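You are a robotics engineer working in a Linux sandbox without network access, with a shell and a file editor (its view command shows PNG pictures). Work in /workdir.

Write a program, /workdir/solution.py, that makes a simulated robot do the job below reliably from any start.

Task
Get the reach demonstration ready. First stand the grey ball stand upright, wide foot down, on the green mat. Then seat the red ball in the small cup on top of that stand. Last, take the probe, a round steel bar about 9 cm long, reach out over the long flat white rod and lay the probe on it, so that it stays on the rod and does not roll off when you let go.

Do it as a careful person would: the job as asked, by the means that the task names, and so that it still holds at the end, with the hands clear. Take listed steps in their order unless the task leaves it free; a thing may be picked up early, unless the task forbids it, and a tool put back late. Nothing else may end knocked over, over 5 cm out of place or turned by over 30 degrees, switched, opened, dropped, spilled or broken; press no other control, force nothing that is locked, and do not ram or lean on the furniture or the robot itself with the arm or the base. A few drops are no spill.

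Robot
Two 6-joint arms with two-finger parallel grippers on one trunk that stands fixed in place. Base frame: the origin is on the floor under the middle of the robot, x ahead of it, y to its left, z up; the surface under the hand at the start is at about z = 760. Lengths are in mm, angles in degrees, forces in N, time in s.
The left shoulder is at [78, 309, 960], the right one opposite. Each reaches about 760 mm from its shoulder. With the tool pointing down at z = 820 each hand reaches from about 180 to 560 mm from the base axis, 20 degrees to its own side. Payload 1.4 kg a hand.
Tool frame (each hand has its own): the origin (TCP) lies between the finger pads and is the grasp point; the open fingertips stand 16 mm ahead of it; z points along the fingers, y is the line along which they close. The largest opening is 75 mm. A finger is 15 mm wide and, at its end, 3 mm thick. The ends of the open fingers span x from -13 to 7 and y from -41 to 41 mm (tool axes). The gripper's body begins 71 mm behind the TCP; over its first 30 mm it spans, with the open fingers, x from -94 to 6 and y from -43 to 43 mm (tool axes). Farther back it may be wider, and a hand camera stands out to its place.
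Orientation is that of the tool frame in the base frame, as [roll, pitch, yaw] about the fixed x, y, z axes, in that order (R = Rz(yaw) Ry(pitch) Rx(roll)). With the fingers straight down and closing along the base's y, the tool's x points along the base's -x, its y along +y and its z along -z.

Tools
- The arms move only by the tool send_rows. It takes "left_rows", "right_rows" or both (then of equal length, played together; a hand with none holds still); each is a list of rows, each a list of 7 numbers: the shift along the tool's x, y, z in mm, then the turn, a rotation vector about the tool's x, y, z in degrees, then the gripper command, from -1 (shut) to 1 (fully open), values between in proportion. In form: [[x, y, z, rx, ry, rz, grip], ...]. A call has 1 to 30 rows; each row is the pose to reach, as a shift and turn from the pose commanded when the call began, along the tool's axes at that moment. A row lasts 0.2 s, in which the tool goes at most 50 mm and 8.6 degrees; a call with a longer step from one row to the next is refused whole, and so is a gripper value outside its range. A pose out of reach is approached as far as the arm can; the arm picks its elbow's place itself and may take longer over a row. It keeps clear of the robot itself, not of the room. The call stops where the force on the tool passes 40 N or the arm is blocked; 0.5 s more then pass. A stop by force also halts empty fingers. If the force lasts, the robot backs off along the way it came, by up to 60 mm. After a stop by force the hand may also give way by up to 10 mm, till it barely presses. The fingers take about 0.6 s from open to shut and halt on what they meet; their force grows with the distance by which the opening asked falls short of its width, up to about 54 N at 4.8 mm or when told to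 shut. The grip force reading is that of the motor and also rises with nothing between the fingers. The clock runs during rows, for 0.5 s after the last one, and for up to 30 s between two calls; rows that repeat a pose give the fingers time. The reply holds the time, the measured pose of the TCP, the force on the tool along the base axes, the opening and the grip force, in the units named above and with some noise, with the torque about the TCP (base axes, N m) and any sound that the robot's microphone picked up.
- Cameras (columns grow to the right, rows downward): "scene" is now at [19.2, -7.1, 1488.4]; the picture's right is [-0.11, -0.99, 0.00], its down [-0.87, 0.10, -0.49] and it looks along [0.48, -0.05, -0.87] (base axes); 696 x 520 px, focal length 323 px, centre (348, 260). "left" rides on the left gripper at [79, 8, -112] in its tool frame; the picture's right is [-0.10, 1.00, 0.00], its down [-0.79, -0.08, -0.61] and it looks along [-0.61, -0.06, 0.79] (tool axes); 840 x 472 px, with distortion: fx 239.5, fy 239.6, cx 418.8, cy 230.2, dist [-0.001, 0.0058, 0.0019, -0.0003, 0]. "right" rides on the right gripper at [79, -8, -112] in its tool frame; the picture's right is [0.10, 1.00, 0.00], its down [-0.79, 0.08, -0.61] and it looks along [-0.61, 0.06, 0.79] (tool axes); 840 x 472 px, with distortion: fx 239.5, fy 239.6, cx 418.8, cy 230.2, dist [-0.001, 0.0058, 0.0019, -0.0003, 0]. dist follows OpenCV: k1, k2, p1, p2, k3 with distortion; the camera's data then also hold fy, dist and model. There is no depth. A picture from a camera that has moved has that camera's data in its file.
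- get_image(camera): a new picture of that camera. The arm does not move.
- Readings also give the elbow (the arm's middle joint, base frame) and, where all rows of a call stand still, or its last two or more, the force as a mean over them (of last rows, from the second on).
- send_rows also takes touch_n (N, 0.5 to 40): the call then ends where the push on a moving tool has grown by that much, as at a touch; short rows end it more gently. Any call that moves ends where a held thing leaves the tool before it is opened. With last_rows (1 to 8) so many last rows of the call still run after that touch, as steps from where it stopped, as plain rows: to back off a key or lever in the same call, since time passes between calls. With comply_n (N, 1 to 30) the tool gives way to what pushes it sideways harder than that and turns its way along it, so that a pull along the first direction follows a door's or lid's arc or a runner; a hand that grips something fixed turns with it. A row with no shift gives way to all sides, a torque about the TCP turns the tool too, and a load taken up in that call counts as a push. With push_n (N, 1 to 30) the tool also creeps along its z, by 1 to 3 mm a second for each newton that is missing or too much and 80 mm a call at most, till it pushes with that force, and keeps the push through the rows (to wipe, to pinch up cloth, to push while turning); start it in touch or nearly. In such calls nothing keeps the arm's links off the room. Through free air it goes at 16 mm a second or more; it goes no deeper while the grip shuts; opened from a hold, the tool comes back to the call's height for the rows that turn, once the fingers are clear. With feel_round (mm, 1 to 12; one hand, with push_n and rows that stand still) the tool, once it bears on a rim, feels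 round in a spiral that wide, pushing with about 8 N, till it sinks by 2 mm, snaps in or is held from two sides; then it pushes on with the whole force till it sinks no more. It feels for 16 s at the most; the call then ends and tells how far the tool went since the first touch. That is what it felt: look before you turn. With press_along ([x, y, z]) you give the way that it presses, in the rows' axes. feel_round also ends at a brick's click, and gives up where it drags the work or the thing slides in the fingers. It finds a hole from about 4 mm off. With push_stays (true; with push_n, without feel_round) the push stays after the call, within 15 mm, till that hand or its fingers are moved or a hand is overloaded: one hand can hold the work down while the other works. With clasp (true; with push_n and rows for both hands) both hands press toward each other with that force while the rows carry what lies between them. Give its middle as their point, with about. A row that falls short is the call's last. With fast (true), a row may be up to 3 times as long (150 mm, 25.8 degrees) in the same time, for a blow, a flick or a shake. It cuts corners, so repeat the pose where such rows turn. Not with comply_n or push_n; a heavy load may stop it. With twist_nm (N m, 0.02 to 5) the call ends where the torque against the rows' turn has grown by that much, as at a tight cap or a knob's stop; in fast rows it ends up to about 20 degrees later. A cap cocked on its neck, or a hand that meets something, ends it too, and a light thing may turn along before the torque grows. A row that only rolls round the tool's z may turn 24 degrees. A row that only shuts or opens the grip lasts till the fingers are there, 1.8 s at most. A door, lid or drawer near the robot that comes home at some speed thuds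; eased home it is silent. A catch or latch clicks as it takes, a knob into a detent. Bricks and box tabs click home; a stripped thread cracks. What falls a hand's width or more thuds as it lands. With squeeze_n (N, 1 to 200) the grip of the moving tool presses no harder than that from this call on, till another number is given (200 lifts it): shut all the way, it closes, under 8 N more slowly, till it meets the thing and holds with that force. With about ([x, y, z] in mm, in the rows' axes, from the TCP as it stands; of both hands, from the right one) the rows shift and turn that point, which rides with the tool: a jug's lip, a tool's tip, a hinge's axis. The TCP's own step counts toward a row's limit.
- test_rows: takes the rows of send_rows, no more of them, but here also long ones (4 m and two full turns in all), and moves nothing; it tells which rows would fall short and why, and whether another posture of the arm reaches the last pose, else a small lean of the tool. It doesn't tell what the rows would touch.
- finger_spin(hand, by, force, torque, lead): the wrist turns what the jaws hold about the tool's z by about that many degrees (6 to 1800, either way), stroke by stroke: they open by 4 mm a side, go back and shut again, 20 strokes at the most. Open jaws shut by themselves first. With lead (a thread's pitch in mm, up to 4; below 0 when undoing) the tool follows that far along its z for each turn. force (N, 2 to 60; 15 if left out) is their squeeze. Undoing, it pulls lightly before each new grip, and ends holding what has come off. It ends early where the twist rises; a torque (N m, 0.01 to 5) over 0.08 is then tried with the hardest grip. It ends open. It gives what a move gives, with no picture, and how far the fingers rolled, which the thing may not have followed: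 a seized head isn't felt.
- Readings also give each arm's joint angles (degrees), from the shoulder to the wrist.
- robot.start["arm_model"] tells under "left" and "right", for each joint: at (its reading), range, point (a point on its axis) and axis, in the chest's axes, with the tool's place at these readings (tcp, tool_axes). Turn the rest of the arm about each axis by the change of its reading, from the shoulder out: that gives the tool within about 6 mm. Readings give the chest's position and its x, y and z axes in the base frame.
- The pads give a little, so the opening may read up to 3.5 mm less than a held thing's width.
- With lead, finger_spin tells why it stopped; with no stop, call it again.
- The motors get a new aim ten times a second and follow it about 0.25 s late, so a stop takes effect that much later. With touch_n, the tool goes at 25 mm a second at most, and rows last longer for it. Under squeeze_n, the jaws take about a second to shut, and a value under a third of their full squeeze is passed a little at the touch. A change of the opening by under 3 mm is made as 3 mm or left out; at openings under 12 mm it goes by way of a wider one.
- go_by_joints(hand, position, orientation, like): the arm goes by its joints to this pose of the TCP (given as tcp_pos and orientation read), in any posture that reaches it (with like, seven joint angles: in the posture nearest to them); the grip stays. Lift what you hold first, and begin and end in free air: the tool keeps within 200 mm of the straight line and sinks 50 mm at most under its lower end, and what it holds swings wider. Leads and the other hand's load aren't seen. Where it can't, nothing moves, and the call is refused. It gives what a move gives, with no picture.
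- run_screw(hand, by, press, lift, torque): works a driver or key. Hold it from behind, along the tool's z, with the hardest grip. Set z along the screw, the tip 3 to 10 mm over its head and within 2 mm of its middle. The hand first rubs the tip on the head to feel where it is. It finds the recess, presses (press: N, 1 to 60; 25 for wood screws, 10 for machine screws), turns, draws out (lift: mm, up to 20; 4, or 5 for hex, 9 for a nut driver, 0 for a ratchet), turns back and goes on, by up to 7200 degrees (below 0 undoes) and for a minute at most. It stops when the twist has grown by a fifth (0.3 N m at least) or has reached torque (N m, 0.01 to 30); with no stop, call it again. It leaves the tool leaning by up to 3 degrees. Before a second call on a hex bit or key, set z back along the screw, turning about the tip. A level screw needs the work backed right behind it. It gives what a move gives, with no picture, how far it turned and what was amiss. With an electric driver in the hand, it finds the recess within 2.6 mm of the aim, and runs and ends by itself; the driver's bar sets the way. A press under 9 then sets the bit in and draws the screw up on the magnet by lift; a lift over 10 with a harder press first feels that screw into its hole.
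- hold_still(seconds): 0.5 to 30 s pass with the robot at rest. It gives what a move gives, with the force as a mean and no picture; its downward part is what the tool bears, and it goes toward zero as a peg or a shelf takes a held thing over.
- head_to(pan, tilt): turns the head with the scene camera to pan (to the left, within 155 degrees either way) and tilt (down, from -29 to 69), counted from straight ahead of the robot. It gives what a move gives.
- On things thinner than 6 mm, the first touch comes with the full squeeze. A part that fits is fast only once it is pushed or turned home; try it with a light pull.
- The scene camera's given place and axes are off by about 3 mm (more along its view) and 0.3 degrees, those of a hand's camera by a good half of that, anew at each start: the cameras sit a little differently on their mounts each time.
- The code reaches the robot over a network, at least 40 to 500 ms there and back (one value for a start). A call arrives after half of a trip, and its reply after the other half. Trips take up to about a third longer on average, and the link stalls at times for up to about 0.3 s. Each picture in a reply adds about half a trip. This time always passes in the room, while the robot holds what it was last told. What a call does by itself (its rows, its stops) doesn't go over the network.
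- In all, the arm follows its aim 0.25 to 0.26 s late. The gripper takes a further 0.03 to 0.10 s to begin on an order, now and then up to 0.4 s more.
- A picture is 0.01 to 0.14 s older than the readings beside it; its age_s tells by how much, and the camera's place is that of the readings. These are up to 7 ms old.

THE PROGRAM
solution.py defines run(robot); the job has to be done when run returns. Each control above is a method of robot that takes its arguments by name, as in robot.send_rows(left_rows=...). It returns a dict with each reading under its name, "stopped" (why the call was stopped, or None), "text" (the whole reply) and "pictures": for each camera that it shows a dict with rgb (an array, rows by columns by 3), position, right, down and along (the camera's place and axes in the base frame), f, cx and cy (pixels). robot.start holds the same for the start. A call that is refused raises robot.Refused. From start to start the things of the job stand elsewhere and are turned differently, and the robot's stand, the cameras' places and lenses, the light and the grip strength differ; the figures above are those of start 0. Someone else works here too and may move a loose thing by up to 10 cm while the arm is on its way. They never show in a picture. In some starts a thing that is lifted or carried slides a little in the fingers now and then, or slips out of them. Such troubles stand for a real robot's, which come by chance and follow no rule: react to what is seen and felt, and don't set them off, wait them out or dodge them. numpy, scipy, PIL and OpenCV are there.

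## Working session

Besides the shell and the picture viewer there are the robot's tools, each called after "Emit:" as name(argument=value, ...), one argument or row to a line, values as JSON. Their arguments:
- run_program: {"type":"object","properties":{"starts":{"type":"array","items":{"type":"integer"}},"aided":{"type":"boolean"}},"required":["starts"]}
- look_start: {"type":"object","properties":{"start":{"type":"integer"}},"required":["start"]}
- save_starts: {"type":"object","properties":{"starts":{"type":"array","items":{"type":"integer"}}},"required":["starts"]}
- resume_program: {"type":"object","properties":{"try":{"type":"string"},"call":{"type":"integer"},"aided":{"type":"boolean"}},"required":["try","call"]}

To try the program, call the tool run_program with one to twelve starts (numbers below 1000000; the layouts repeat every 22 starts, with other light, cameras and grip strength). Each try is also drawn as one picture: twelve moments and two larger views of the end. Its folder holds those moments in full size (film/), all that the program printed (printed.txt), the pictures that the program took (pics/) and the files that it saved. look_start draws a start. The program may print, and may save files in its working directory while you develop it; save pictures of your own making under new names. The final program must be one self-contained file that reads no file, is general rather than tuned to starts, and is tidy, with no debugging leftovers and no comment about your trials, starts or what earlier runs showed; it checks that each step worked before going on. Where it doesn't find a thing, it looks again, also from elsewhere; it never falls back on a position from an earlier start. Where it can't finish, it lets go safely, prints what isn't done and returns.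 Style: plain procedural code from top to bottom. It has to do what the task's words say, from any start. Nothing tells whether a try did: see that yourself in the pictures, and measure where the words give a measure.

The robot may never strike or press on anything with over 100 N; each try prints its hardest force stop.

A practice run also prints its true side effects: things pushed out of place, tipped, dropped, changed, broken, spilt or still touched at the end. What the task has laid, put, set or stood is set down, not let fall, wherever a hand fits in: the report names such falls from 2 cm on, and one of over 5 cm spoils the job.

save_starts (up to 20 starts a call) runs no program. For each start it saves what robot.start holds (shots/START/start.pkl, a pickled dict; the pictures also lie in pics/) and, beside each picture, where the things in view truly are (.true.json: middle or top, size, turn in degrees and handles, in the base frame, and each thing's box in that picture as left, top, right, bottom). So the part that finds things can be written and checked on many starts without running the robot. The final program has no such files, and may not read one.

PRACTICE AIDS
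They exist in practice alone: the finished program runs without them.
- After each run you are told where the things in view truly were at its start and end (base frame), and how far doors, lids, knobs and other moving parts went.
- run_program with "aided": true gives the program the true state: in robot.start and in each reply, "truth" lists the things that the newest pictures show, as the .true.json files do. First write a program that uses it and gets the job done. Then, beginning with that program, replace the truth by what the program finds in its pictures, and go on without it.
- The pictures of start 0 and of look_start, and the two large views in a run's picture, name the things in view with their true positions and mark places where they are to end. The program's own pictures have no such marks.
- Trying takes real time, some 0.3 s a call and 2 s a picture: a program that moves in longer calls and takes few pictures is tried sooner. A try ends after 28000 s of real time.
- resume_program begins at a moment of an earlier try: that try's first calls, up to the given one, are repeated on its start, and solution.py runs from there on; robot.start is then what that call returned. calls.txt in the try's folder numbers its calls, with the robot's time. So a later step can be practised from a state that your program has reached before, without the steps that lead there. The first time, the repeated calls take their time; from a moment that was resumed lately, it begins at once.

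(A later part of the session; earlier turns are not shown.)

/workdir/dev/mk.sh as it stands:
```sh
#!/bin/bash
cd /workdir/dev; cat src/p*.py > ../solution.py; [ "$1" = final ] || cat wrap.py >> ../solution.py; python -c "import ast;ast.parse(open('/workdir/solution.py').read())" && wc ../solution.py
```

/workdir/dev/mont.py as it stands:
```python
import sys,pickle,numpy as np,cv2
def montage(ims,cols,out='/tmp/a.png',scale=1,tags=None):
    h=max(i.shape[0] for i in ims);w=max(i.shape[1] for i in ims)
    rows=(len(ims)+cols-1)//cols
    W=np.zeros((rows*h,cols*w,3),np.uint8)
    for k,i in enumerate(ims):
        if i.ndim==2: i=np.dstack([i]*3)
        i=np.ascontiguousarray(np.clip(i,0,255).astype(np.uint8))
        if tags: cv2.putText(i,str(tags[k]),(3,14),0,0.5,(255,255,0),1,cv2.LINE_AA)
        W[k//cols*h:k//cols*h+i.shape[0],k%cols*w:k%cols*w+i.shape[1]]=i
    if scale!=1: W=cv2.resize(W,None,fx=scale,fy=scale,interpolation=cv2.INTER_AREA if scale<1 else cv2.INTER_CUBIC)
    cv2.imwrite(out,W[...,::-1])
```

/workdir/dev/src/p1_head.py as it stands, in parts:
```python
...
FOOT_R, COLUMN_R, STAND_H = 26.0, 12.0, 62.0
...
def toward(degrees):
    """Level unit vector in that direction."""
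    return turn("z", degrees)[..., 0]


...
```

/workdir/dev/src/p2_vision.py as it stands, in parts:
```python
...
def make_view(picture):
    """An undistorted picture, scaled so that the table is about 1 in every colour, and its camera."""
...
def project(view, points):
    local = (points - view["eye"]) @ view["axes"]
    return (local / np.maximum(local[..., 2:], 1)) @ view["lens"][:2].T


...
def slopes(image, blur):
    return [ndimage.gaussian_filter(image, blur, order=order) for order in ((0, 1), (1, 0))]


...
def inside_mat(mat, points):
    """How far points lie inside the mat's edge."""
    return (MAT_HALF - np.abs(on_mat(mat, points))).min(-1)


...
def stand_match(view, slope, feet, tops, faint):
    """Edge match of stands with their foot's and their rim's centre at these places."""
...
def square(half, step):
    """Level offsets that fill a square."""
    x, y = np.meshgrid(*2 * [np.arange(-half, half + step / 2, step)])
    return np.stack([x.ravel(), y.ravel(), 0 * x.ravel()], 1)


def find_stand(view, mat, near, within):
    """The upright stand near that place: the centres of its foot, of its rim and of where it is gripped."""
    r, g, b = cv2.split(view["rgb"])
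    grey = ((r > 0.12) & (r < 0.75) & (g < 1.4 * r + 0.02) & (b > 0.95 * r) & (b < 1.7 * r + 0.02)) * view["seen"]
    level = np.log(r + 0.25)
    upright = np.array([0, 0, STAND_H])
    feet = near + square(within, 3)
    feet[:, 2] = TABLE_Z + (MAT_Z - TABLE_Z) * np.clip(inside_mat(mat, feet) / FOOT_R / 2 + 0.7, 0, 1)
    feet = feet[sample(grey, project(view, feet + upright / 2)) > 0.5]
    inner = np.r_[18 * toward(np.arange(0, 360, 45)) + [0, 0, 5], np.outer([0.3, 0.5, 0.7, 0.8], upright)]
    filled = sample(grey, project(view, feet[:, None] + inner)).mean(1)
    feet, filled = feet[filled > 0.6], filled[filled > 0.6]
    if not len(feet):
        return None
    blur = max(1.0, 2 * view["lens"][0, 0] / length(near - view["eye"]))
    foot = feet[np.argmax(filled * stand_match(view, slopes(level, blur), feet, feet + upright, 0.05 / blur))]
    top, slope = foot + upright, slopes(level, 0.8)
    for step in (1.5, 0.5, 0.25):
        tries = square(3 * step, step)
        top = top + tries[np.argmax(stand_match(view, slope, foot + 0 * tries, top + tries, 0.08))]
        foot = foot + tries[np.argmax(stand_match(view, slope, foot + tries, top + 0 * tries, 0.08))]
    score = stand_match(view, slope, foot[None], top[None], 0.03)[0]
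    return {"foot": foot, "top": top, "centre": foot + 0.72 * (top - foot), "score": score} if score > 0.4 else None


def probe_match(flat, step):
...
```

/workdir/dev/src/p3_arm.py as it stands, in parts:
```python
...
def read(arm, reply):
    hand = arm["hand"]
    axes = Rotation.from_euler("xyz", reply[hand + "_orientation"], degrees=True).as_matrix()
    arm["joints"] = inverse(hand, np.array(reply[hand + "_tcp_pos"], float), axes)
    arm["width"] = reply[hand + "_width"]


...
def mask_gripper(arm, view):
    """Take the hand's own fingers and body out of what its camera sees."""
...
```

```bash
cd /workdir; wc -l dev/src/*; cut -c1-170 runs/010_start1/out.txt
```

```text
  146 dev/src/p1_head.py
  294 dev/src/p2_vision.py
  165 dev/src/p3_arm.py
  113 dev/src/p4_move.py
   98 dev/src/p5_plan.py
  320 dev/src/p6_job.py
 1136 total
   1.1 mat [630.8  62.5 763. ] 0.17 True off [-5.2  2.5  0. ]
   6.1 mat [631.   62.5 763. ] 0.14 True off [-5.   2.5  0. ]
   7.7 mount left None
   8.8 mount left [0.2 1.1 0. ]
  12.1 look#4 left True err [-6.2  7.1  0.9  2.1  1.4  0.7  1.9] sd [0.5 0.6 0.6] at [389.2  56.1 949.8 -33.   18.3   0.3]
  18.7 mount right None
  19.8 mount right [1.7 1.4 3. ]
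  23.1 look#7 right True err [-1.1 -7.9 -2.3  1.1  3.1 -0.2  1.2] sd [0.5 0.7 0.9] at [358.7 -14.8 946.2  46.9  16.4  -0.8]
  30.8  stand#8 [385.5 201.4 760.9] lean [-3. -1.] 0.66 vs [-0.  -1.6 -1.1]
  30.8  seated False
  30.8  ball#8 [544.9  40.5 775.5] vs [ 2.9 -0.   0.5]
  30.8  rod#8 [267.8 -73.5 766. ] 87.2 0.62 vs [ 4.1 -1.1] 0.2
  30.8  probe#8 [ 450.9 -167.6  768. ] 42.0 0.63 vs [ 3.9 -0.1  0. ] 1.0
  30.8 CHOOSE left [382.8 200.1 806.9  45.   30.    0. ] [563.1 156.1 809.   45.   30.    0. ]
  39.1   open 75 -> 74.9 [348.9 169.1 882.1  45.   29.7   0.3]
  39.1 look#9 left True err [-1.8  5.3  2.5 -0.1  1.1  1.   4.1] sd [0.3 0.3 0.4] at [353.3 167.3 883.7  44.8  30.   -0.9]
  39.1  stand#9 [384.1 202.2 760.6] lean [-3.5 -0.2] 0.64 vs [-1.7 -0.5 -1.4]
  42.0   move True [365.1 185.5 845.6  45.   30.    0. ] miss [-0.7  1.  -1.4] w 74.9
  42.0   settle True miss [-0.7  1.  -1.4] lead [ 0.6  0.6  1.2 -1.9 -1.2 -0.7]
  42.0 look#10 left True err [-2.2  3.2  2.1 -0.3  1.1  1.   4. ] sd [0.2 0.2 0.3] at [364.1 184.5 843.8  44.8  29.9   0.4]
  42.0  stand#10 [384.1 202.3 760.7] lean [-3.2 -0.2] 0.63 vs [-1.6 -0.4 -1.3]
  44.8   move True [381.2 201.5 806.7  45.   30.    0. ] miss [-1.6 -0.  -1.6] w 74.9
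  48.2   settle True miss [0.8 0.3 1.5] lead [ 1.2 -0.9 -0.3 -2.2 -1.2 -2.2]
  48.2 look#11 left True err [-2.7  3.1  1.  -0.3  1.2  1.   4. ] sd [0.2 0.1 0.2] at [381.5 201.7 807.1  45.2  29.9  -0. ]
  48.2  stand#11 [384.  202.1 760.7] lean [-0.8  1.8] 0.67 vs [-0.4  0.4 -1.3]
  49.6   open 0 -> 24.1 [382.1 201.4 807.5  45.1  30.   -0.2]
  52.1   move True [382.1 201.4 852.5  45.1  30.   -0.2] miss [-0.9  0.5 -1.3] w 24.1
  57.3   move True [563.9 156.7 821.8  45.   30.   -0.2] miss [-0.9 -0.8 -1.3] w 24.1
  57.3 look#12 left True err [-2.9  1.9  0.7 -0.3  1.4  1.   3.9] sd [0.1 0.1 0.1] at [562.8 154.7 820.2  44.8  29.6   0.2]
  59.8   settle True miss [-0.8  0.9 -0.4] lead [ 0.9 -1.1 -0.7 -0.5  1.6  0.8]
  61.8   move True [563.9 156.7 805.8  45.   30.   -0.2] miss [-1.4 -1.   3.6] w 24.1
  61.8   settle True miss [-1.4 -1.   3.6] lead [-0.3  1.4  1.8 -5.1  1.   0.5]
  62.9   open 75 -> 74.5 [563.1 155.7 806.9  44.9  30.   -0.3]
  72.7  stand#13 [563.8 157.7 763. ] lean [-1.2  0.2] 0.79 vs [ 0.1 -0.8  0. ]
  72.7  seated False
  72.7  ball#13 [545.   40.5 775.5] vs [ 2.9 -0.   0.5]
  72.7  rod#13 [267.9 -71.  766. ] 87.2 0.62 vs [ 1.6 -1.1] 0.2
  72.7  probe#13 [ 450.9 -167.6  768. ] 42.0 0.62 vs [ 3.9 -0.1  0. ] 1.0
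  72.7 CHOOSE left [541.   40.5 784.    0.   25.    0. ] [559.1 155.9 842.2  30.   25.    0. ]
  78.9   move True [503.   40.5 865.5   0.   25.    0. ] miss [ 0.3 -0.9  0.2] w 74.5
  79.8   open 55 -> 54.6 [503.3  39.8 866.   -0.   25.3  -0. ]
  79.8 look#14 left True err [-4.   4.7  0.3 -0.1  1.4  1.2  4. ] sd [0.2 0.2 0.1] at [502.2  42.6 865.6   0.3  25.3   0.1]
  79.8  ball#14 [543.2  40.3 775.5] vs [ 1.1 -0.3  0.5]
  82.6   move True [520.2  40.3 824.7   0.   25.    0. ] miss [-1.   1.1 -0.4] w 54.6
  82.6   settle True miss [-1.   1.1 -0.4] lead [ 1.1  1.3 -2.4 -0.3 -1.8 -1.9]
  82.6 look#15 left True err [-5.   2.1 -0.4 -0.2  1.4  1.2  3.9] sd [0.1 0.1 0.1] at [518.2  38.7 823.6  -0.   25.    0.2]
  82.6  ball#15 [543.2  40.2 775.5] vs [ 1.1 -0.4  0.5]
  85.4   move True [539.2  40.2 784.    0.   25.    0. ] miss [-1.5  0.8 -0.9] w 54.6
  91.3   settle True miss [ 0.8 -0.   0.7] lead [ 0.6 -0.9  0.9 -0.4  0.9 -0.5]
  91.3 look#16 left True err [-5.5  1.8 -1.3 -0.2  1.5  1.1  3.9] sd [0.1 0.1 0.1] at [539.5  39.9 783.8  -0.   25.   -0.1]
  91.3  ball#16 [543.5  40.2 775.5] vs [ 1.4 -0.4  0.5]
  93.0   open 0 -> 23.1 [539.6  40.  783.9  -0.   25.   -0.1]
  94.5   move True [539.6  40.  801.9  -0.   25.   -0.1] miss [-0.9  0.9 -3.3] w 23.1
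  99.9   move True [559.1 155.9 870.2  30.   25.    0. ] miss [-1.6 -0.2 -2.7] w 23.1
  99.9 look#17 left True err [-4.1  1.2 -0.9 -0.2  1.5  1.   3.9] sd [0.2 0.2 0.2] at [558.9 155.1 867.9  29.6  24.7   0.4]
  99.9  stand#17 [564.  158.9 763. ] lean [ 1.8 -1. ] 0.71 vs [ 1.9 -0.1  0. ]
  99.9  held [-0.5  0.3 10.9] vs [ 2.1  1.4 -0.8]
 101.9   move True [561.6 155.1 853.4  29.6  24.7   0.4] miss [-1.5  0.5 -1. ] w 23.1
 109.0   settle True miss [-0.3  0.  -0.5] lead [ 0.7  0.8  0.6 -0.8 -0.9 -0.5]
 109.0 look#18 left True err [-3.8  1.8 -0.  -0.2  1.5  1.1  3.9] sd [0.2 0.2 0.2] at [561.6 155.7 853.8  30.   24.6   0.3]
 109.0  stand#18 [563.8 159.2 763. ] lean [-3.2 -1.5] 0.72 vs [-0.9 -0.1  0. ]
 109.0  held [-1.1 -0.1 12.4] vs [ 3.9  1.3 -2. ]
 116.2   settle False miss [1.7 0.7 1.5] lead [ 0.5 -0.8 -0.9  1.  -1.3 -0.5]
 116.2 look#19 left True err [-3.9  2.  -0.8 -0.2  1.5  1.1  3.9] sd [0.1 0.1 0.2] at [556.7 155.4 852.2  30.   24.9   0.2]
 116.2  stand#19 [563.5 158.9 763. ] lean [0. 0.] 0.7 vs [0.5 0.4 0. ]
 116.2  held [-1.2  0.5 12.9] vs [ 4.1  1.6 -1.9]
 116.2   settle True miss [-1.4  0.2  0.4] lead [ 0.5 -0.8 -0.9  1.  -1.3 -0.5]
 118.0   move True [558.1 155.2 844.9  30.   24.9   0.2] miss [-0.9  0.2 -0.4] w 23.1
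 118.0   settle True miss [-0.9  0.2 -0.4] lead [ 0.7  1.   0.9 -1.9 -0.3 -1.1]
 118.9   open 45 -> 45.1 [557.7 155.  844.3  30.   24.7   0.2]
 125.2   open 75.0 -> 74.9 [ 289.4  233.5 1000.8  -16.2    0.3   -0.2]
 128.7  stand#20 [562.8 157.2 763. ] lean [10.8  3.8] 0.81 vs [5.1 0.5 0. ]
 128.7  seated False
 128.7  ball#20 [612.5 171.8 775.5] vs [ 49.5  13.3 -58.5]
 128.7  rod#20 [267.8 -72.2 766. ] 87.2 0.62 vs [ 2.8 -1.1] 0.2
 128.7  probe#20 [ 450.9 -167.6  768. ] 42.0 0.62 vs [ 3.9 -0.1  0. ] 1.0
 128.7 CHOOSE left [608.3 169.4 783.9  30.   30.    0. ] [569.7 159.9 842.2  15.   25.    0. ]
 135.1   move True [569.4 146.9 861.8  30.   30.    0. ] miss [ 0.3 -1.2  0.6] w 74.9
 136.0   open 55 -> 54.9 [569.1 146.1 861.1  29.8  29.8   0.1]
 136.0 look#21 left True err [-3.   4.4 -0.  -0.   1.5  1.1  4. ] sd [0.2 0.2 0.2] at [570.  148.5 861.9  30.1  29.9   0. ]
 136.0  ball#21 None
 142.4   open 75.0 -> 74.9 [ 288.5  230.3 1000.3  -16.7    0.3   -0.3]
 145.9  stand#22 [562.8 157.4 763. ] lean [10.8  3.5] 0.82 vs [5.1 0.6 0. ]
 145.9  seated False
 145.9  ball#22 [612.5 171.8 775.5] vs [ 49.5  13.3 -58.5]
 145.9  rod#22 [267.9 -71.  766. ] 87.2 0.63 vs [ 1.6 -1.1] 0.2
 145.9  probe#22 [ 450.9 -167.6  768. ] 42.0 0.62 vs [ 3.9 -0.1  0. ] 1.0
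 145.9 CHOOSE left [608.3 169.4 783.9  30.   30.    0. ] [569.7 159.9 842.2  15.   25.    0. ]
 152.3   move True [569.3 146.9 861.8  30.   30.    0. ] miss [-1.1  0.2  0.3] w 74.9
 153.2   open 55 -> 54.9 [568.1 147.1 861.8  30.   29.9   0.1]
 153.2 look#23 left True err [-2.8  4.4 -0.3 -0.   1.5  1.1  4. ] sd [0.2 0.2 0.2] at [568.3 147.1 861.6  30.   29.9   0.1]
 153.2  ball#23 None
 159.5   open 75.0 -> 74.9 [ 289.3  229.9 1001.   -16.8    0.2   -0.2]
 163.0  stand#24 [562.5 157.2 763. ] lean [11.   3.8] 0.82 vs [5.  0.5 0. ]
 163.0  seated False
 163.0  ball#24 [612.5 171.9 775.5] vs [ 49.5  13.3 -58.5]
 163.0  rod#24 [267.9 -71.  766. ] 87.2 0.62 vs [ 1.6 -1.1] 0.2
 163.0  probe#24 [ 450.9 -167.6  768. ] 42.0 0.62 vs [ 3.9 -0.1  0. ] 1.0
 163.0 CHOOSE left [608.4 169.4 783.9  30.   30.    0. ] [569.7 159.9 842.2  15.   25.    0. ]
 169.4   move True [569.4 146.9 861.8  30.   30.    0. ] miss [-1.4  0.3 -1. ] w 74.9
 170.4   open 55 -> 54.9 [568.3 147.2 861.   29.9  29.9   0. ]
 170.4 look#25 left True err [-3.   4.2 -0.1 -0.   1.5  1.1  4. ] sd [0.2 0.2 0.2] at [568.1 147.  861.1  29.9  29.8   0. ]
 170.4  ball#25 None
 176.7   open 75.0 -> 74.9 [288.6 230.2 999.8 -17.    0.4   0. ]
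 180.1  stand#26 [562.8 157.2 763. ] lean [10.8  3.8] 0.81 vs [5.1 0.5 0. ]
 180.1  seated False
 180.1  ball#26 [612.5 171.8 775.5] vs [ 49.5  13.3 -58.5]
 180.1  rod#26 [267.9 -71.  766. ] 87.2 0.63 vs [ 1.6 -1.1] 0.2
 180.1  probe#26 [ 450.9 -167.6  768. ] 42.0 0.62 vs [ 3.9 -0.1  0. ] 1.0
 180.1 CHOOSE left [608.3 169.4 783.9  30.   30.    0. ] [569.7 159.9 842.2  15.   25.    0. ]
 186.7   move True [569.4 146.9 861.8  30.   30.    0. ] miss [-1.4  0.3 -1.1] w 74.9
 187.6   open 55 -> 54.9 [568.3 147.5 860.4  29.9  29.9   0.1]
 187.6 look#27 left True err [-3.1  4.3  0.  -0.   1.5  1.1  4. ] sd [0.2 0.2 0.2] at [568.2 147.6 860.5  29.9  29.9   0.1]
 187.6  ball#27 None
 193.9   open 75.0 -> 74.9 [ 289.7  230.8 1000.8  -16.9    0.1   -0.1]
```

```bash
cd /workdir/dev; python - <<'E'
s=open('src/p2_vision.py').read()
old=s[s.index("    top, slope = foot + upright, slopes(level, 0.8)"):s.index("    score = stand_match(view, slope, foot[None]")]
new='''    top, slope = foot + upright, slopes(level, 0.8)
    for step in (1.2, 0.4):
        tries = square(3 * step, step)
        shift = tries[np.argmax(stand_match(view, slope, foot + tries, top + tries, 0.08))]
        foot, top = foot + shift, top + shift
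        if abs(inside_mat(mat, foot)) < FOOT_R + 8:
            top = top + tries[np.argmax(stand_match(view, slope, foot + 0 * tries, top + tries, 0.08))]
            foot = foot + tries[np.argmax(stand_match(view, slope, foot + tries, top + 0 * tries, 0.08))]
'''
s=s.replace(old,new)
open('src/p2_vision.py','w').write(s)
E
./mk.sh
```

```text
 1200  7602 58374 ../solution.py
```

Emit:
run_program(
  starts=[1,2,5,17],
  aided=true,
)

```text
start 1: the program ran to its end; ended at 235 s after 170 calls; force stops 0; side effects: none; picture: runs/011_start1/film.png
truly, at the start (base frame, mm): grey ball stand middle [389.0, 200.0, 793.0], turned -90.0 degrees; green grid mat middle [636.0, 60.0, 761.0], turned -90.0 degrees; red ball middle [547.0, 38.0, 775.0], turned 64.0 degrees; ball stand cup top [387.0, 200.0, 819.0], turned -90.0 degrees; steel probe middle [452.0, -170.0, 768.0], turned 41.0 degrees; white rod middle [274.0, -72.0, 764.0], turned -93.0 degrees; paper letter x middle [498.0, 287.0, 762.0], turned -90.0 degrees; esc key middle [407.0, -399.0, 793.0], slid to -0.0 (shut 0.0, open 3.0); media web key middle [435.0, -390.0, 793.0], slid to -0.0 (shut 0.0, open 1.0); grave key middle [387.0, -409.0, 791.0], slid to -0.0 (shut 0.0, open 3.0); tab key middle [372.0, -422.0, 790.0], slid to -0.0 (shut 0.0, open 3.0); media mail key middle [443.0, -407.0, 793.0], slid to -0.0 (shut 0.0, open 1.0); caps key middle [356.0, -432.0, 788.0], slid to -0.0 (shut 0.0, open 3.0); one key middle [396.0, -426.0, 791.0], slid to -0.0 (shut 0.0, open 3.0); shift key middle [342.0, -445.0, 787.0], slid to -0.0 (shut 0.0, open 3.0); ctrl key middle [321.0, -447.0, 785.0], slid to -0.0 (shut 0.0, open 3.0)
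truly, at the end (base frame, mm): grey ball stand middle [603.0, 137.0, 794.0], turned -96.0 degrees; green grid mat middle [636.0, 60.0, 761.0], turned -90.0 degrees; red ball middle [603.0, 137.0, 834.0], turned 80.0 degrees; ball stand cup top [603.0, 137.0, 820.0], turned -96.0 degrees; steel probe middle [452.0, -170.0, 768.0], turned 41.0 degrees; white rod middle [274.0, -72.0, 764.0], turned -93.0 degrees; ctrl key middle [321.0, -447.0, 785.0], slid to -0.0 (shut 0.0, open 3.0); fn key middle [333.0, -471.0, 785.0], slid to -0.0 (shut 0.0, open 3.0); alt key middle [344.0, -492.0, 785.0], slid to -0.0 (shut 0.0, open 3.0); shift key middle [342.0, -445.0, 787.0], slid to -0.0 (shut 0.0, open 3.0); letter z key middle [355.0, -473.0, 787.0], slid to -0.0 (shut 0.0, open 3.0); caps key middle [356.0, -432.0, 788.0], slid to -0.0 (shut 0.0, open 3.0); letter x key middle [364.0, -490.0, 787.0], slid to -0.0 (shut 0.0, open 3.0); letter a key middle [368.0, -456.0, 788.0], slid to -0.0 (shut 0.0, open 3.0); letter c key middle [373.0, -507.0, 787.0], slid to -0.0 (shut 0.0, open 3.0); letter s key middle [377.0, -473.0, 788.0], slid to -0.0 (shut 0.0, open 3.0)
truly, parts that move: esc key slides from 0 (shut) to 3 (open) mm: -0 at the start, -0 to -0 on the way, -0 at the end; media web key slides from 0 (shut) to 1 (open) mm: -0 at the start, -0 to -0 on the way, -0 at the end; grave key slides from 0 (shut) to 3 (open) mm: -0 at the start, -0 to -0 on the way, -0 at the end; tab key slides from 0 (shut) to 3 (open) mm: -0 at the start, -0 to -0 on the way, -0 at the end; media mail key slides from 0 (shut) to 1 (open) mm: -0 at the start, -0 to -0 on the way, -0 at the end; caps key slides from 0 (shut) to 3 (open) mm: -0 at the start, -0 to -0 on the way, -0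 at the end; one key slides from 0 (shut) to 3 (open) mm: -0 at the start, -0 to -0 on the way, -0 at the end; shift key slides from 0 (shut) to 3 (open) mm: -0 at the start, -0 to -0 on the way, -0 at the end
Not done.
t 234.8 pics 36 tries 6 stops 0

start 2: the program ran to its end; ended at 130 s after 96 calls; force stops 0; side effects: none; picture: runs/011_start2/film.png
truly, at the start (base frame, mm): grey ball stand middle [439.0, 100.0, 793.0], turned -90.0 degrees; green grid mat middle [686.0, -40.0, 761.0], turned -90.0 degrees; red ball middle [591.0, 70.0, 775.0], turned -172.0 degrees; ball stand cup top [437.0, 100.0, 819.0], turned -90.0 degrees; steel probe middle [658.0, -302.0, 768.0], turned 60.0 degrees; white rod middle [307.0, -132.0, 764.0], turned -100.0 degrees; blue cube middle [570.0, 550.0, 775.0], turned -79.0 degrees; yellow cube middle [590.0, 605.0, 775.0], turned -88.0 degrees; red cube middle [570.0, 660.0, 775.0], turned -97.0 degrees; esc key middle [457.0, -499.0, 793.0], slid to -0.0 (shut 0.0, open 3.0); yellow wiping cloth middle [297.0, 818.0, 761.0], its own corners [[166.0, 935.0, 761.0], [178.0, 696.0, 762.0], [420.0, 706.0, 761.0], [408.0, 945.0, 761.0]], 100% lying open; media web key middle [485.0, -490.0, 793.0], slid to -0.0 (shut 0.0, open 1.0); grave key middle [437.0, -509.0, 791.0], slid to -0.0 (shut 0.0, open 3.0); yellow ball middle [653.0, 430.0, 777.0], turned -90.0 degrees; black ball tray middle [650.0, 430.0, 771.0], turned -86.0 degrees; aluminium profile post middle [728.0, -214.0, 840.0], turned -88.0 degrees
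truly, at the end (base frame, mm): grey ball stand middle [509.0, -25.0, 794.0], turned -105.0 degrees; green grid mat middle [686.0, -40.0, 761.0], turned -90.0 degrees; red ball middle [509.0, -25.0, 834.0], turned -129.0 degrees; ball stand cup top [509.0, -25.0, 820.0], turned -105.0 degrees; steel probe middle [658.0, -302.0, 768.0], turned 60.0 degrees; white rod middle [307.0, -132.0, 764.0], turned -100.0 degrees; ctrl key middle [371.0, -547.0, 785.0], slid to -0.0 (shut 0.0, open 3.0); fn key middle [383.0, -571.0, 785.0], slid to -0.0 (shut 0.0, open 3.0); shift key middle [392.0, -545.0, 787.0], slid to -0.0 (shut 0.0, open 3.0); caps key middle [406.0, -532.0, 788.0], slid to -0.0 (shut 0.0, open 3.0); alt key middle [394.0, -592.0, 785.0], slid to -0.0 (shut 0.0, open 3.0); letter z key middle [405.0, -573.0, 787.0], slid to -0.0 (shut 0.0, open 3.0); letter a key middle [418.0, -556.0, 788.0], slid to -0.0 (shut 0.0, open 3.0); tab key middle [422.0, -522.0, 790.0], slid to -0.0 (shut 0.0, open 3.0); letter x key middle [414.0, -590.0, 787.0], slid to -0.0 (shut 0.0, open 3.0); letter s key middle [427.0, -573.0, 788.0], slid to -0.0 (shut 0.0, open 3.0)
truly, parts that move: esc key slides from 0 (shut) to 3 (open) mm: -0 at the start, -0 to -0 on the way, -0 at the end; media web key slides from 0 (shut) to 1 (open) mm: -0 at the start, -0 to -0 on the way, -0 at the end; grave key slides from 0 (shut) to 3 (open) mm: -0 at the start, -0 to -0 on the way, -0 at the end; ctrl key slides from 0 (shut) to 3 (open) mm: -0 at the start, -0 to -0 on the way, -0 at the end; fn key slides from 0 (shut) to 3 (open) mm: -0 at the start, -0 to -0 on the way, -0 at the end; shift key slides from 0 (shut) to 3 (open) mm: -0 at the start, -0 to -0 on the way, -0 at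 the end; caps key slides from 0 (shut) to 3 (open) mm: -0 at the start, -0 to -0 on the way, -0 at the end; alt key slides from 0 (shut) to 3 (open) mm: -0 at the start, -0 to -0 on the way, -0 at the end
Not done.
t 130.1 pics 22 tries 6 stops 0

start 5: the program ran to its end; ended at 286 s after 157 calls; force stops 0; side effects: none; picture: runs/011_start5/film.png
truly, at the start (base frame, mm): grey ball stand middle [389.0, 150.0, 793.0], turned -90.0 degrees; green grid mat middle [636.0, 10.0, 761.0], turned -90.0 degrees; red ball middle [510.0, -9.0, 775.0], turned 76.0 degrees; ball stand cup top [387.0, 150.0, 819.0], turned -90.0 degrees; steel probe middle [565.0, -261.0, 768.0], turned 125.0 degrees; white rod middle [293.0, -118.0, 764.0], turned 88.0 degrees; blue cube middle [520.0, 600.0, 775.0], turned -79.0 degrees; esc key middle [407.0, -449.0, 793.0], slid to -0.0 (shut 0.0, open 3.0); media web key middle [435.0, -440.0, 793.0], slid to -0.0 (shut 0.0, open 1.0); grave key middle [387.0, -459.0, 791.0], slid to -0.0 (shut 0.0, open 3.0); paper letter x middle [498.0, 237.0, 762.0], turned -90.0 degrees; tab key middle [372.0, -472.0, 790.0], slid to -0.0 (shut 0.0, open 3.0); media mail key middle [443.0, -457.0, 793.0], slid to -0.0 (shut 0.0, open 1.0); caps key middle [356.0, -482.0, 788.0], slid to -0.0 (shut 0.0, open 3.0); one key middle [396.0, -476.0, 791.0], slid to -0.0 (shut 0.0, open 3.0); yellow ball middle [603.0, 480.0, 777.0], turned -90.0 degrees
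truly, at the end (base frame, mm): grey ball stand middle [459.0, 107.0, 794.0], turned -119.0 degrees; green grid mat middle [637.0, 10.0, 761.0], turned -90.0 degrees; red ball middle [459.0, 107.0, 834.0], turned 112.0 degrees; ball stand cup top [459.0, 107.0, 820.0], turned -119.0 degrees; steel probe middle [565.0, -261.0, 768.0], turned 125.0 degrees; white rod middle [293.0, -118.0, 764.0], turned 88.0 degrees; ctrl key middle [321.0, -497.0, 785.0], slid to -0.0 (shut 0.0, open 3.0); fn key middle [333.0, -521.0, 785.0], slid to -0.0 (shut 0.0, open 3.0); shift key middle [342.0, -495.0, 787.0], slid to -0.0 (shut 0.0, open 3.0); alt key middle [344.0, -542.0, 785.0], slid to -0.0 (shut 0.0, open 3.0); letter z key middle [355.0, -523.0, 787.0], slid to -0.0 (shut 0.0, open 3.0); caps key middle [356.0, -482.0, 788.0], slid to -0.0 (shut 0.0, open 3.0); letter x key middle [364.0, -540.0, 787.0], slid to -0.0 (shut 0.0, open 3.0); letter a key middle [368.0, -506.0, 788.0], slid to -0.0 (shut 0.0, open 3.0); tab key middle [372.0, -472.0, 790.0], slid to -0.0 (shut 0.0, open 3.0); letter s key middle [377.0, -523.0, 788.0], slid to -0.0 (shut 0.0, open 3.0)
truly, parts that move: esc key slides from 0 (shut) to 3 (open) mm: -0 at the start, -0 to -0 on the way, -0 at the end; media web key slides from 0 (shut) to 1 (open) mm: -0 at the start, -0 to -0 on the way, -0 at the end; grave key slides from 0 (shut) to 3 (open) mm: -0 at the start, -0 to -0 on the way, -0 at the end; tab key slides from 0 (shut) to 3 (open) mm: -0 at the start, -0 to -0 on the way, -0 at the end; media mail key slides from 0 (shut) to 1 (open) mm: -0 at the start, -0 to -0 on the way, -0 at the end; caps key slides from 0 (shut) to 3 (open) mm: -0 at the start, -0 to -0 on the way, -0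 at the end; one key slides from 0 (shut) to 3 (open) mm: -0 at the start, -0 to -0 on the way, -0 at the end; shift key slides from 0 (shut) to 3 (open) mm: -0 at the start, -0 to -0 on the way, -0 at the end
Not done.
t 285.3 pics 33 tries 6 stops 0

start 17: the program ran to its end; ended at 266 s after 144 calls; force stops 0; side effects: none; picture: runs/011_start17/film.png
truly, at the start (base frame, mm): grey ball stand middle [240.0, 452.0, 793.0], turned -45.0 degrees; green grid mat middle [513.0, 528.0, 761.0], turned -45.0 degrees; red ball middle [435.0, 432.0, 775.0], turned -11.0 degrees; ball stand cup top [238.0, 450.0, 819.0], turned -45.0 degrees; steel probe middle [621.0, 255.0, 768.0], turned -4.0 degrees; white rod middle [322.0, 244.0, 764.0], turned -49.0 degrees; paper letter x middle [255.0, 590.0, 762.0], turned -45.0 degrees; black notched shim middle [511.0, 580.0, 764.0], turned -45.0 degrees; aluminium profile post middle [666.0, 435.0, 840.0], turned -43.0 degrees; ctrl key middle [650.0, -54.0, 785.0], slid to -0.0 (shut 0.0, open 3.0); tab key middle [668.0, 0.0, 790.0], slid to -0.0 (shut 0.0, open 3.0); grave key middle [669.0, 20.0, 791.0], slid to -0.0 (shut 0.0, open 3.0); esc key middle [676.0, 41.0, 793.0], slid to -0.0 (shut 0.0, open 3.0)
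truly, at the end (base frame, mm): grey ball stand middle [390.0, 550.0, 794.0], turned -17.0 degrees; green grid mat middle [513.0, 528.0, 761.0], turned -45.0 degrees; red ball middle [390.0, 550.0, 834.0], turned 19.0 degrees; ball stand cup top [390.0, 550.0, 820.0], turned -17.0 degrees; steel probe middle [621.0, 255.0, 768.0], turned -4.0 degrees; white rod middle [322.0, 244.0, 764.0], turned -49.0 degrees; paper letter x middle [255.0, 590.0, 762.0], turned -45.0 degrees
truly, parts that move: ctrl key slides from 0 (shut) to 3 (open) mm: -0 at the start, -0 to -0 on the way, -0 at the end; tab key slides from 0 (shut) to 3 (open) mm: -0 at the start, -0 to -0 on the way, -0 at the end; grave key slides from 0 (shut) to 3 (open) mm: -0 at the start, -0 to -0 on the way, -0 at the end; esc key slides from 0 (shut) to 3 (open) mm: -0 at the start, -0 to -0 on the way, -0 at the end; media web key slides from 0 (shut) to 1 (open) mm: -0 at the start, -0 to -0 on the way, -0 at the end; media mail key slides from 0 (shut) to 1 (open) mm: -0 at the start, -0 to -0 on the way, -0 at the end; media find key slides from 0 (shut) to 1 (open) mm: -0 at the start, -0 to -0 on the way, -0 at the end; media files key slides from 0 (shut) to 1 (open) mm: -0 at the start, -0 to -0 on the way, -0 at the end
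Not done.
t 265.4 pics 36 tries 6 stops 0
```

```bash
cd /workdir; for s in 1 2 5 17; do echo == $s; grep -E "CHOOSE|probe#|held|STOP|False miss|None" runs/011_start$s/out.txt | cut -c1-150 | uniq -f3 | head -24; done
```

```text
== 1
   7.7 mount left None
  30.8  probe#8 [ 450.3 -166.8  768. ] 42.0 0.61 vs [3.2 0.6 0. ] 1.0
  30.8 CHOOSE left [382.6 200.4 806.6  30.   35.    0. ] [592.4 146.5 808.8  30.   35.    0. ]
  38.6  stand#9 None
  47.9  probe#10 [ 450.3 -166.8  768. ] 42.0 0.61 vs [3.2 0.6 0. ] 1.0
  47.9 CHOOSE left [364.8 276.  805.8 -30.   35.    0. ] [595.5 148.3 808.8 -75.   35.    0. ]
  91.6  probe#15 [ 450.3 -166.8  768. ] 42.0 0.61 vs [3.2 0.6 0. ] 1.0
  91.6 CHOOSE left [541.3  41.7 784.  -15.   25.    0. ] [589.9 144.4 842.1   0.   30.    0. ]
 128.6   settle False miss [ 0.2  0.6 -1.3] lead [ 0.6 -0.8 -0.4  1.1  0.6 -0.8]
 137.0  held [-1.2 -0.  11. ] vs [ 3.9 -0.  -1.8]
 145.9  held [0.2 0.7 8.4] vs [1.6 0.2 0.1]
 147.4  held [0.7 0.2 9. ] vs [2.1 0.5 2.4]
 152.7   settle False miss [ 2.1 -0.9  2.8] lead [-0.7  1.9  1.6  4.6 -1.3  1.2]
 163.2  probe#24 [ 450.3 -166.8  768. ] 42.0 0.61 vs [3.2 0.6 0. ] 1.0
 163.2 CHOOSE right [ 450.7 -167.3  777.4   42.     0.     4. ] [268.  -68.4 780.   87.2   0.    0. ]
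 169.9  probe#25 [ 450.6 -172.5  768. ] 36.0 0.44 vs [ 3.5 -5.2  0. ] -5.0
 172.8  probe#26 [ 448.6 -167.2  768. ] 42.0 0.35 vs [1.5 0.1 0. ] 1.0
 182.5   settle False miss [-2.4 -0.7  1.5] lead [ 0.5  1.5  1.5 -7.3 -0.1 -0.7]
 182.5  probe#27 None
 191.8  probe#28 [ 450.3 -166.8  768. ] 42.0 0.61 vs [3.2 0.6 0. ] 1.0
 191.8 CHOOSE right [ 450.7 -167.3  777.4   42.     0.     4. ] [268.  -69.6 780.   87.2   0.    0. ]
 198.6  probe#29 [ 453.2 -176.7  768. ] 36.0 0.43 vs [ 6.2 -9.3  0. ] -5.0
 201.5  probe#30 [ 450.2 -169.9  768. ] 44.0 0.37 vs [ 3.1 -2.5  0. ] 3.0
 204.3  probe#31 None
== 2
  29.4  probe#6 [ 896.4 -146.7  768. ] 78.0 0.45 vs [242.2 156.8   0. ] 18.0
  29.4 CHOOSE right [436.4  97.5 806.7  45.   35.    0. ] [504.3 -27.1 808.8  30.   35.    0. ]
  68.0  probe#11 [ 896.4 -146.7  768. ] 78.0 0.46 vs [242.2 156.8   0. ] 18.0
  68.0 CHOOSE right [584.   66.6 782.8  15.   45.    0. ] [502.9 -29.1 842.2  60.   25.    0. ]
  90.3  held [-0.8 -0.2 10.1] vs [ 1.   1.2 -0.6]
  97.4  held [ 0.1 -0.   8.9] vs [0.1 1.1 0.3]
  98.9  held [-0.5  0.4  8.9] vs [-0.   0.1  1.2]
 103.2   settle False miss [0.  0.5 2.1] lead [ 0.7  1.2 -1.2  1.2 -0.2 -2.2]
 114.1  probe#18 [ 896.4 -146.7  768. ] 78.0 0.45 vs [242.2 156.8   0. ] 18.0
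 114.1 CHOOSE None None None
 118.6  probe#19 [ 896.5 -146.6  768. ] 78.0 0.45 vs [242.3 156.8   0. ] 18.0
 118.6 CHOOSE None None None
 122.9  probe#20 [ 896.4 -146.7  768. ] 78.0 0.45 vs [242.2 156.8   0. ] 18.0
 122.9 CHOOSE None None None
 126.9  probe#21 [ 896.4 -146.7  768. ] 78.0 0.45 vs [242.2 156.8   0. ] 18.0
 126.9 CHOOSE None None None
== 5
  22.6 mount right None
  39.6  probe#7 [ 568.9 -258.1  768. ] 126.0 0.64 vs [-0.4  0.2  0. ] 1.0
  39.6 CHOOSE left [392.2 152.6 805.3 -90.    0.    0. ] [ 463.1  107.9  807.6 -120.     0.     0. ]
  87.7  probe#12 [ 568.3 -257.3  768. ] 126.0 0.64 vs [-1.  1.  0.] 1.0
  87.7 CHOOSE left [513.2  -4.4 783.9 -30.   20.    0. ] [461.  107.4 841.7   0.   10.    0. ]
 112.6   settle False miss [-0.7  0.2  2.3] lead [ 1.1  2.7  3.4 -5.9 -1.5 -2. ]
 122.3   settle False miss [-1.   1.1  3.6] lead [ 1.2  2.8  0.7 -8.2  0.1 -0.9]
 132.1   settle False miss [-0.9  0.7  3.1] lead [ 1.1  2.6  4.3 -8.3 -0.8 -0.8]
 142.1   settle False miss [-1.   1.   3.3] lead [ 1.1  2.9  3.2 -6.8 -0.8 -0.8]
 151.3  held [ 2.   1.7 11.5] vs [0.2 1.8 0.3]
 157.3  held [ 2.2  2.3 10.1] vs [-0.1  2.6  1. ]
 161.1  held [ 2.5  1.8 11.2] vs [-0.2  2.2  0.5]
 168.6   settle False miss [-0.4 -1.1  4.5] lead [-0.1  2.3  3.8 -6.1  0.6  0.6]
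 180.8  probe#21 [ 568.7 -258.2  768. ] 126.0 0.64 vs [-0.5  0.1  0. ] 1.0
 180.8 CHOOSE right [ 567.1 -257.1  778.4  306.    10.     4. ] [ 294.1 -125.6  781.    88.    10.     0. ]
 190.5  probe#22 [ 563.3 -260.6  768. ] 124.0 0.33 vs [-5.9 -2.3  0. ] -1.0
 194.1  probe#23 None
 207.1  probe#24 [ 568.3 -257.3  768. ] 126.0 0.64 vs [-1.  1.  0.] 1.0
 207.1 CHOOSE right [ 566.6 -256.2  778.4  306.    10.     4. ] [ 294.1 -125.6  781.    88.    10.     0. ]
 216.7  probe#25 [ 564.9 -262.5  768. ] 128.0 0.32 vs [-4.4 -4.2  0. ] 3.0
 220.4  probe#26 None
 233.7  probe#27 [ 568.3 -257.3  768. ] 126.0 0.64 vs [-1.  1.  0.] 1.0
 233.7 CHOOSE right [ 566.6 -256.2  778.4  306.    10.     4. ] [ 294.1 -125.6  781.    88.    10.     0. ]
 243.3  probe#28 [ 561.6 -257.6  768. ] 122.0 0.31 vs [-7.6  0.6  0. ] -3.0
== 17
  10.3 mount left None
  53.8  probe#13 [624.3 258.2 768. ] 174.0 0.53 vs [1.9 2.3 0. ] -2.0
  53.8 CHOOSE left [240.7 452.1 805.4 -30.    0.    0. ] [400.1 546.8 807.6   0.    0.    0. ]
 107.2  probe#18 [623.4 258.2 768. ] 174.0 0.53 vs [1.  2.3 0. ] -2.0
 107.2 CHOOSE left [439.  435.4 782.5  30.    0.    0. ] [397.3 549.3 841.2  60.    5.    0. ]
 133.6  held [-1.1  0.4  8.3] vs [ 0.3  1.9 -0.7]
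 143.0  held [-1.7  0.6  8.8] vs [ 0.8  2.9 -1.7]
 159.7  probe#24 [624.4 258.1 768. ] 174.0 0.53 vs [2.  2.2 0. ] -2.0
 159.7 CHOOSE left [620.1 258.5 777.5 354.   25.    0. ] [359.9 201.  781.5 311.6  25.    0. ]
 169.3  probe#25 [630.  258.3 768. ] 172.0 0.36 vs [7.6 2.4 0. ] -4.0
 173.2  probe#26 None
 186.4  probe#27 [624.3 258.2 768. ] 174.0 0.53 vs [1.9 2.3 0. ] -2.0
 186.4 CHOOSE left [619.9 258.7 777.5 354.   25.    0. ] [358.2 202.8 781.5 311.6  25.    0. ]
 196.0  probe#28 [629.9 258.5 768. ] 172.0 0.36 vs [7.4 2.6 0. ] -4.0
 199.8  probe#29 None
 213.0  probe#30 [623.3 258.3 768. ] 174.0 0.53 vs [0.9 2.4 0. ] -2.0
 213.0 CHOOSE left [618.9 258.8 777.5 354.   25.    0. ] [354.9 206.6 781.5 311.6  25.    0. ]
 222.8  probe#31 [629.9 257.8 768. ] 170.0 0.34 vs [7.5 1.9 0. ] -6.0
 226.7  probe#32 None
 240.0  probe#33 [624.3 258.2 768. ] 174.0 0.53 vs [1.9 2.3 0. ] -2.0
 240.0 CHOOSE left [619.9 258.7 777.5 354.   25.    0. ] [353.1 208.3 781.5 310.8  25.    0. ]
 249.7  probe#34 [630.4 258.4 768. ] 170.0 0.38 vs [8.  2.5 0. ] -6.0
 253.5  probe#35 None
```

```bash
cd /workdir/dev; cat > dv.py <<'E'
import pickle,json,glob,time,sys,os,numpy as np
src=''.join(open(f).read() for f in sorted(glob.glob('/workdir/dev/src/p*.py'))); exec(src)
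from mont import montage
np.set_printoptions(precision=1,suppress=True,linewidth=170)
_C={}
def load(run):
    if run not in _C:
        _C.clear(); _C[run]=pickle.load(open(f'/workdir/runs/{run}/views.pkl','rb'))
    return _C[run]
def pic(run,i):
    e=load(run)[i]; p=dict(e['pic']); p['rgb']=cv2.imdecode(p['rgb'],1); return p
def view(run,i):
    e=load(run)[i]; v=make_view(pic(run,i))
    if 'arm' in e: mask_gripper(e['arm'],v); v.update(eye=e['eye'],axes=e['axes'])
    return v
def runmat(run): return next(e['mat'] for e in load(run) if 'mat' in e)
def off(run):
    return (runmat(run)['centre']-load(run)[-1]['truth']['green grid mat']['centre'])*[1,1,0]
def true(run,i,name):
    t=load(run)[i]['truth'][name]; return np.array(t['centre'],float)+off(run),t['yaw']
def show(v): return np.ascontiguousarray((np.clip(v['rgb'],0,1.3)**.8*200).clip(0,255).astype(np.uint8))
E
cat > a8.py <<'E'
from dv import *
ims=[];tags=[]
for run,I in (('011_start1',(25,26,27)),('011_start5',(22,23)),('011_start17',(25,26))):
    for i in I:
        v=view(run,i); c,y=true(run,i,'steel probe'); im=show(v)
        for a in (-44,0,44): cv2.circle(im,tuple(np.round(project(v,c+a*toward(y))).astype(int)),2,(255,0,0),-1)
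        ims.append(im[:300,230:610]);tags.append(f'{run} {i}')
v=view('011_start2',6); c,y=true('011_start2',6,'steel probe'); u=project(v,c).astype(int)
ims.append(cv2.resize(show(v)[u[1]-50:u[1]+25,u[0]-55:u[0]+40],None,fx=4,fy=4,interpolation=cv2.INTER_CUBIC)); tags.append('scene 2')
montage(ims,4,tags=tags)
E
python a8.py; sed -n '/87.7 CHOOSE/,/open 45/p' ../runs/011_start5/out.txt | cut -c1-160; grep mount ../runs/011_*/out.txt
```

```text
  87.7 CHOOSE left [513.2  -4.4 783.9 -30.   20.    0. ] [461.  107.4 841.7   0.   10.    0. ]
  95.4   move True [486.5  11.  868.5 -30.   20.    0. ] miss [-0.8 -0.8 -0.2] w 74.8
  96.7   open 55 -> 54.8 [486.1   9.8 868.5 -30.   20.   -0. ]
  96.7 look#13 left True err [-2.  21.2 -2.   0.6  4.6 -0.4 -2. ] sd [0.2 0.2 0.2] at [474.3   8.7 861.3 -30.2  19.6   0.1]
  96.7  ball#13 [514.9  -5.9 775.5] vs [0.7 0.4 0.5]
 100.2   move True [498.9   3.3 826.2 -30.   20.    0. ] miss [-0.1 -0.  -0.5] w 54.8
 100.2   settle True miss [-0.1 -0.  -0.5] lead [ 1.3  0.4  1.4 -4.9 -1.8 -1.8]
 100.2 look#14 left True err [-3.9 18.9 -2.3  0.6  4.6 -0.4 -2.2] sd [0.1 0.1 0.1] at [496.9   1.  825.5 -30.   19.6   0.3]
 100.2  ball#14 [514.8  -5.9 775.5] vs [0.6 0.4 0.5]
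 103.8   move True [512.2  -4.4 783.9 -30.   20.    0. ] miss [-0.6  0.2  3.2] w 54.8
 112.6   settle False miss [-0.7  0.2  2.3] lead [ 1.1  2.7  3.4 -5.9 -1.5 -2. ]
 112.6 look#15 left True err [-4.3 19.8 -0.9  0.6  4.6 -0.3 -2.2] sd [0.1 0.1 0.1] at [511.1  -3.3 787.6 -29.9  19.8   0. ]
 112.6  ball#15 [515.2  -6.1 775.5] vs [0.9 0.2 0.5]
 122.3   settle False miss [-1.   1.1  3.6] lead [ 1.2  2.8  0.7 -8.2  0.1 -0.9]
 122.3 look#16 left True err [-4.5 19.6 -1.3  0.6  4.6 -0.4 -2.2] sd [0.1 0.1 0.1] at [511.4  -3.6 787.2 -30.   19.6   0.1]
 122.3  ball#16 [515.2  -6.1 775.5] vs [0.9 0.1 0.5]
 132.1   settle False miss [-0.9  0.7  3.1] lead [ 1.1  2.6  4.3 -8.3 -0.8 -0.8]
 132.1 look#17 left True err [-4.6 19.9 -1.2  0.6  4.6 -0.4 -2.2] sd [0.1 0.1 0.1] at [511.5  -3.6 787.2 -30.   19.6   0.1]
 132.1  ball#17 [515.1  -6.1 775.5] vs [0.9 0.2 0.5]
 142.1   settle False miss [-1.   1.   3.3] lead [ 1.1  2.9  3.2 -6.8 -0.8 -0.8]
 143.5   open 0 -> 22.4 [513.7  -4.1 787.4 -29.9  20.2   0. ]
 145.4   move True [513.7  -4.1 805.4 -29.9  20.2   0. ] miss [-0.6  1.1 -3.8] w 22.4
 151.3   move True [461.  107.4 869.7   0.   10.    0. ] miss [-0.9  0.1 -3. ] w 22.4
 151.3 look#18 left True err [-5.3 11.3  3.2  0.6  4.6 -0.3 -2.2] sd [0.3 0.2 0.3] at [459.4  98.8 871.    0.1   9.7   0. ]
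 151.3  stand#18 [462. 110. 763.] lean [0. 0.] 0.63 vs [-0.3  3.2  0. ]
 151.3  held [ 2.   1.7 11.5] vs [0.2 1.8 0.3]
 154.3   move True [462.  108.2 855.4   0.1   9.7   0. ] miss [-0.4  0.3 -1.8] w 22.4
 157.3   settle True miss [-1.  -0.6 -0.2] lead [-0.4 -0.9 -0.5 -0.5 -0.7  0.7]
 157.3 look#19 left True err [-4.6 12.8  3.4  0.7  4.6 -0.3 -2.1] sd [0.2 0.2 0.3] at [461.7 109.1 855.4   0.2   9.5   0. ]
 157.3  stand#19 [461.8 108.4 763. ] lean [0. 0.] 0.54 vs [-0.5  1.6  0. ]
 157.3  held [ 2.2  2.3 10.1] vs [-0.1  2.6  1. ]
 161.1   settle True miss [-0.  -0.1 -1.2] lead [-0.7  0.8 -0.6 -0.2  0.6  0.8]
 161.1 look#20 left True err [-4.2 13.   4.5  0.7  4.5 -0.3 -2. ] sd [0.2 0.2 0.3] at [462.7 106.2 851.    0.5   9.3   0.1]
 161.1  stand#20 [462.8 109.6 763. ] lean [0. 0.] 0.57 vs [0.5 2.8 0. ]
 161.1  held [ 2.5  1.8 11.2] vs [-0.2  2.2  0.5]
 163.5   settle True miss [0.  0.4 1.5] lead [ 0.6 -0.8  0.2 -1.7  0.4 -1.6]
 165.6   move True [463.4 107.8 845.2   0.5   9.3   0.1] miss [-0.5 -1.1  5. ] w 22.4
 168.6   settle False miss [-0.4 -1.1  4.5] lead [-0.1  2.3  3.8 -6.1  0.6  0.6]
 169.9   open 45 -> 45.6 [461.4 105.6 843.4   0.2   9.1   0. ]
../runs/011_start1/out.txt:   7.7 mount left None
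../runs/011_start1/out.txt:   8.9 mount left [ 0.3  1.  -0.2]
../runs/011_start1/out.txt:  18.8 mount right None
../runs/011_start1/out.txt:  19.9 mount right [2.  1.5 3. ]
../runs/011_start17/out.txt:  10.3 mount left None
../runs/011_start17/out.txt:  12.4 mount left None
../runs/011_start17/out.txt:  14.5 mount left None
../runs/011_start17/out.txt:  16.6 mount left [-3.2  1.7 -0.4]
../runs/011_start17/out.txt:  29.1 mount right None
../runs/011_start17/out.txt:  31.2 mount right None
../runs/011_start17/out.txt:  33.3 mount right None
../runs/011_start17/out.txt:  35.4 mount right None
../runs/011_start17/out.txt:  38.2 mount right None
../runs/011_start2/out.txt:   7.3 mount left [ 3.6 -0.5  0.1]
../runs/011_start2/out.txt:  17.7 mount right [ 2.3 -0.5  1.6]
../runs/011_start5/out.txt:   9.4 mount left [-8.2  2.5  7.1]
../runs/011_start5/out.txt:  22.6 mount right None
../runs/011_start5/out.txt:  24.5 mount right [ 4.2 -1.7 -1.2]
```

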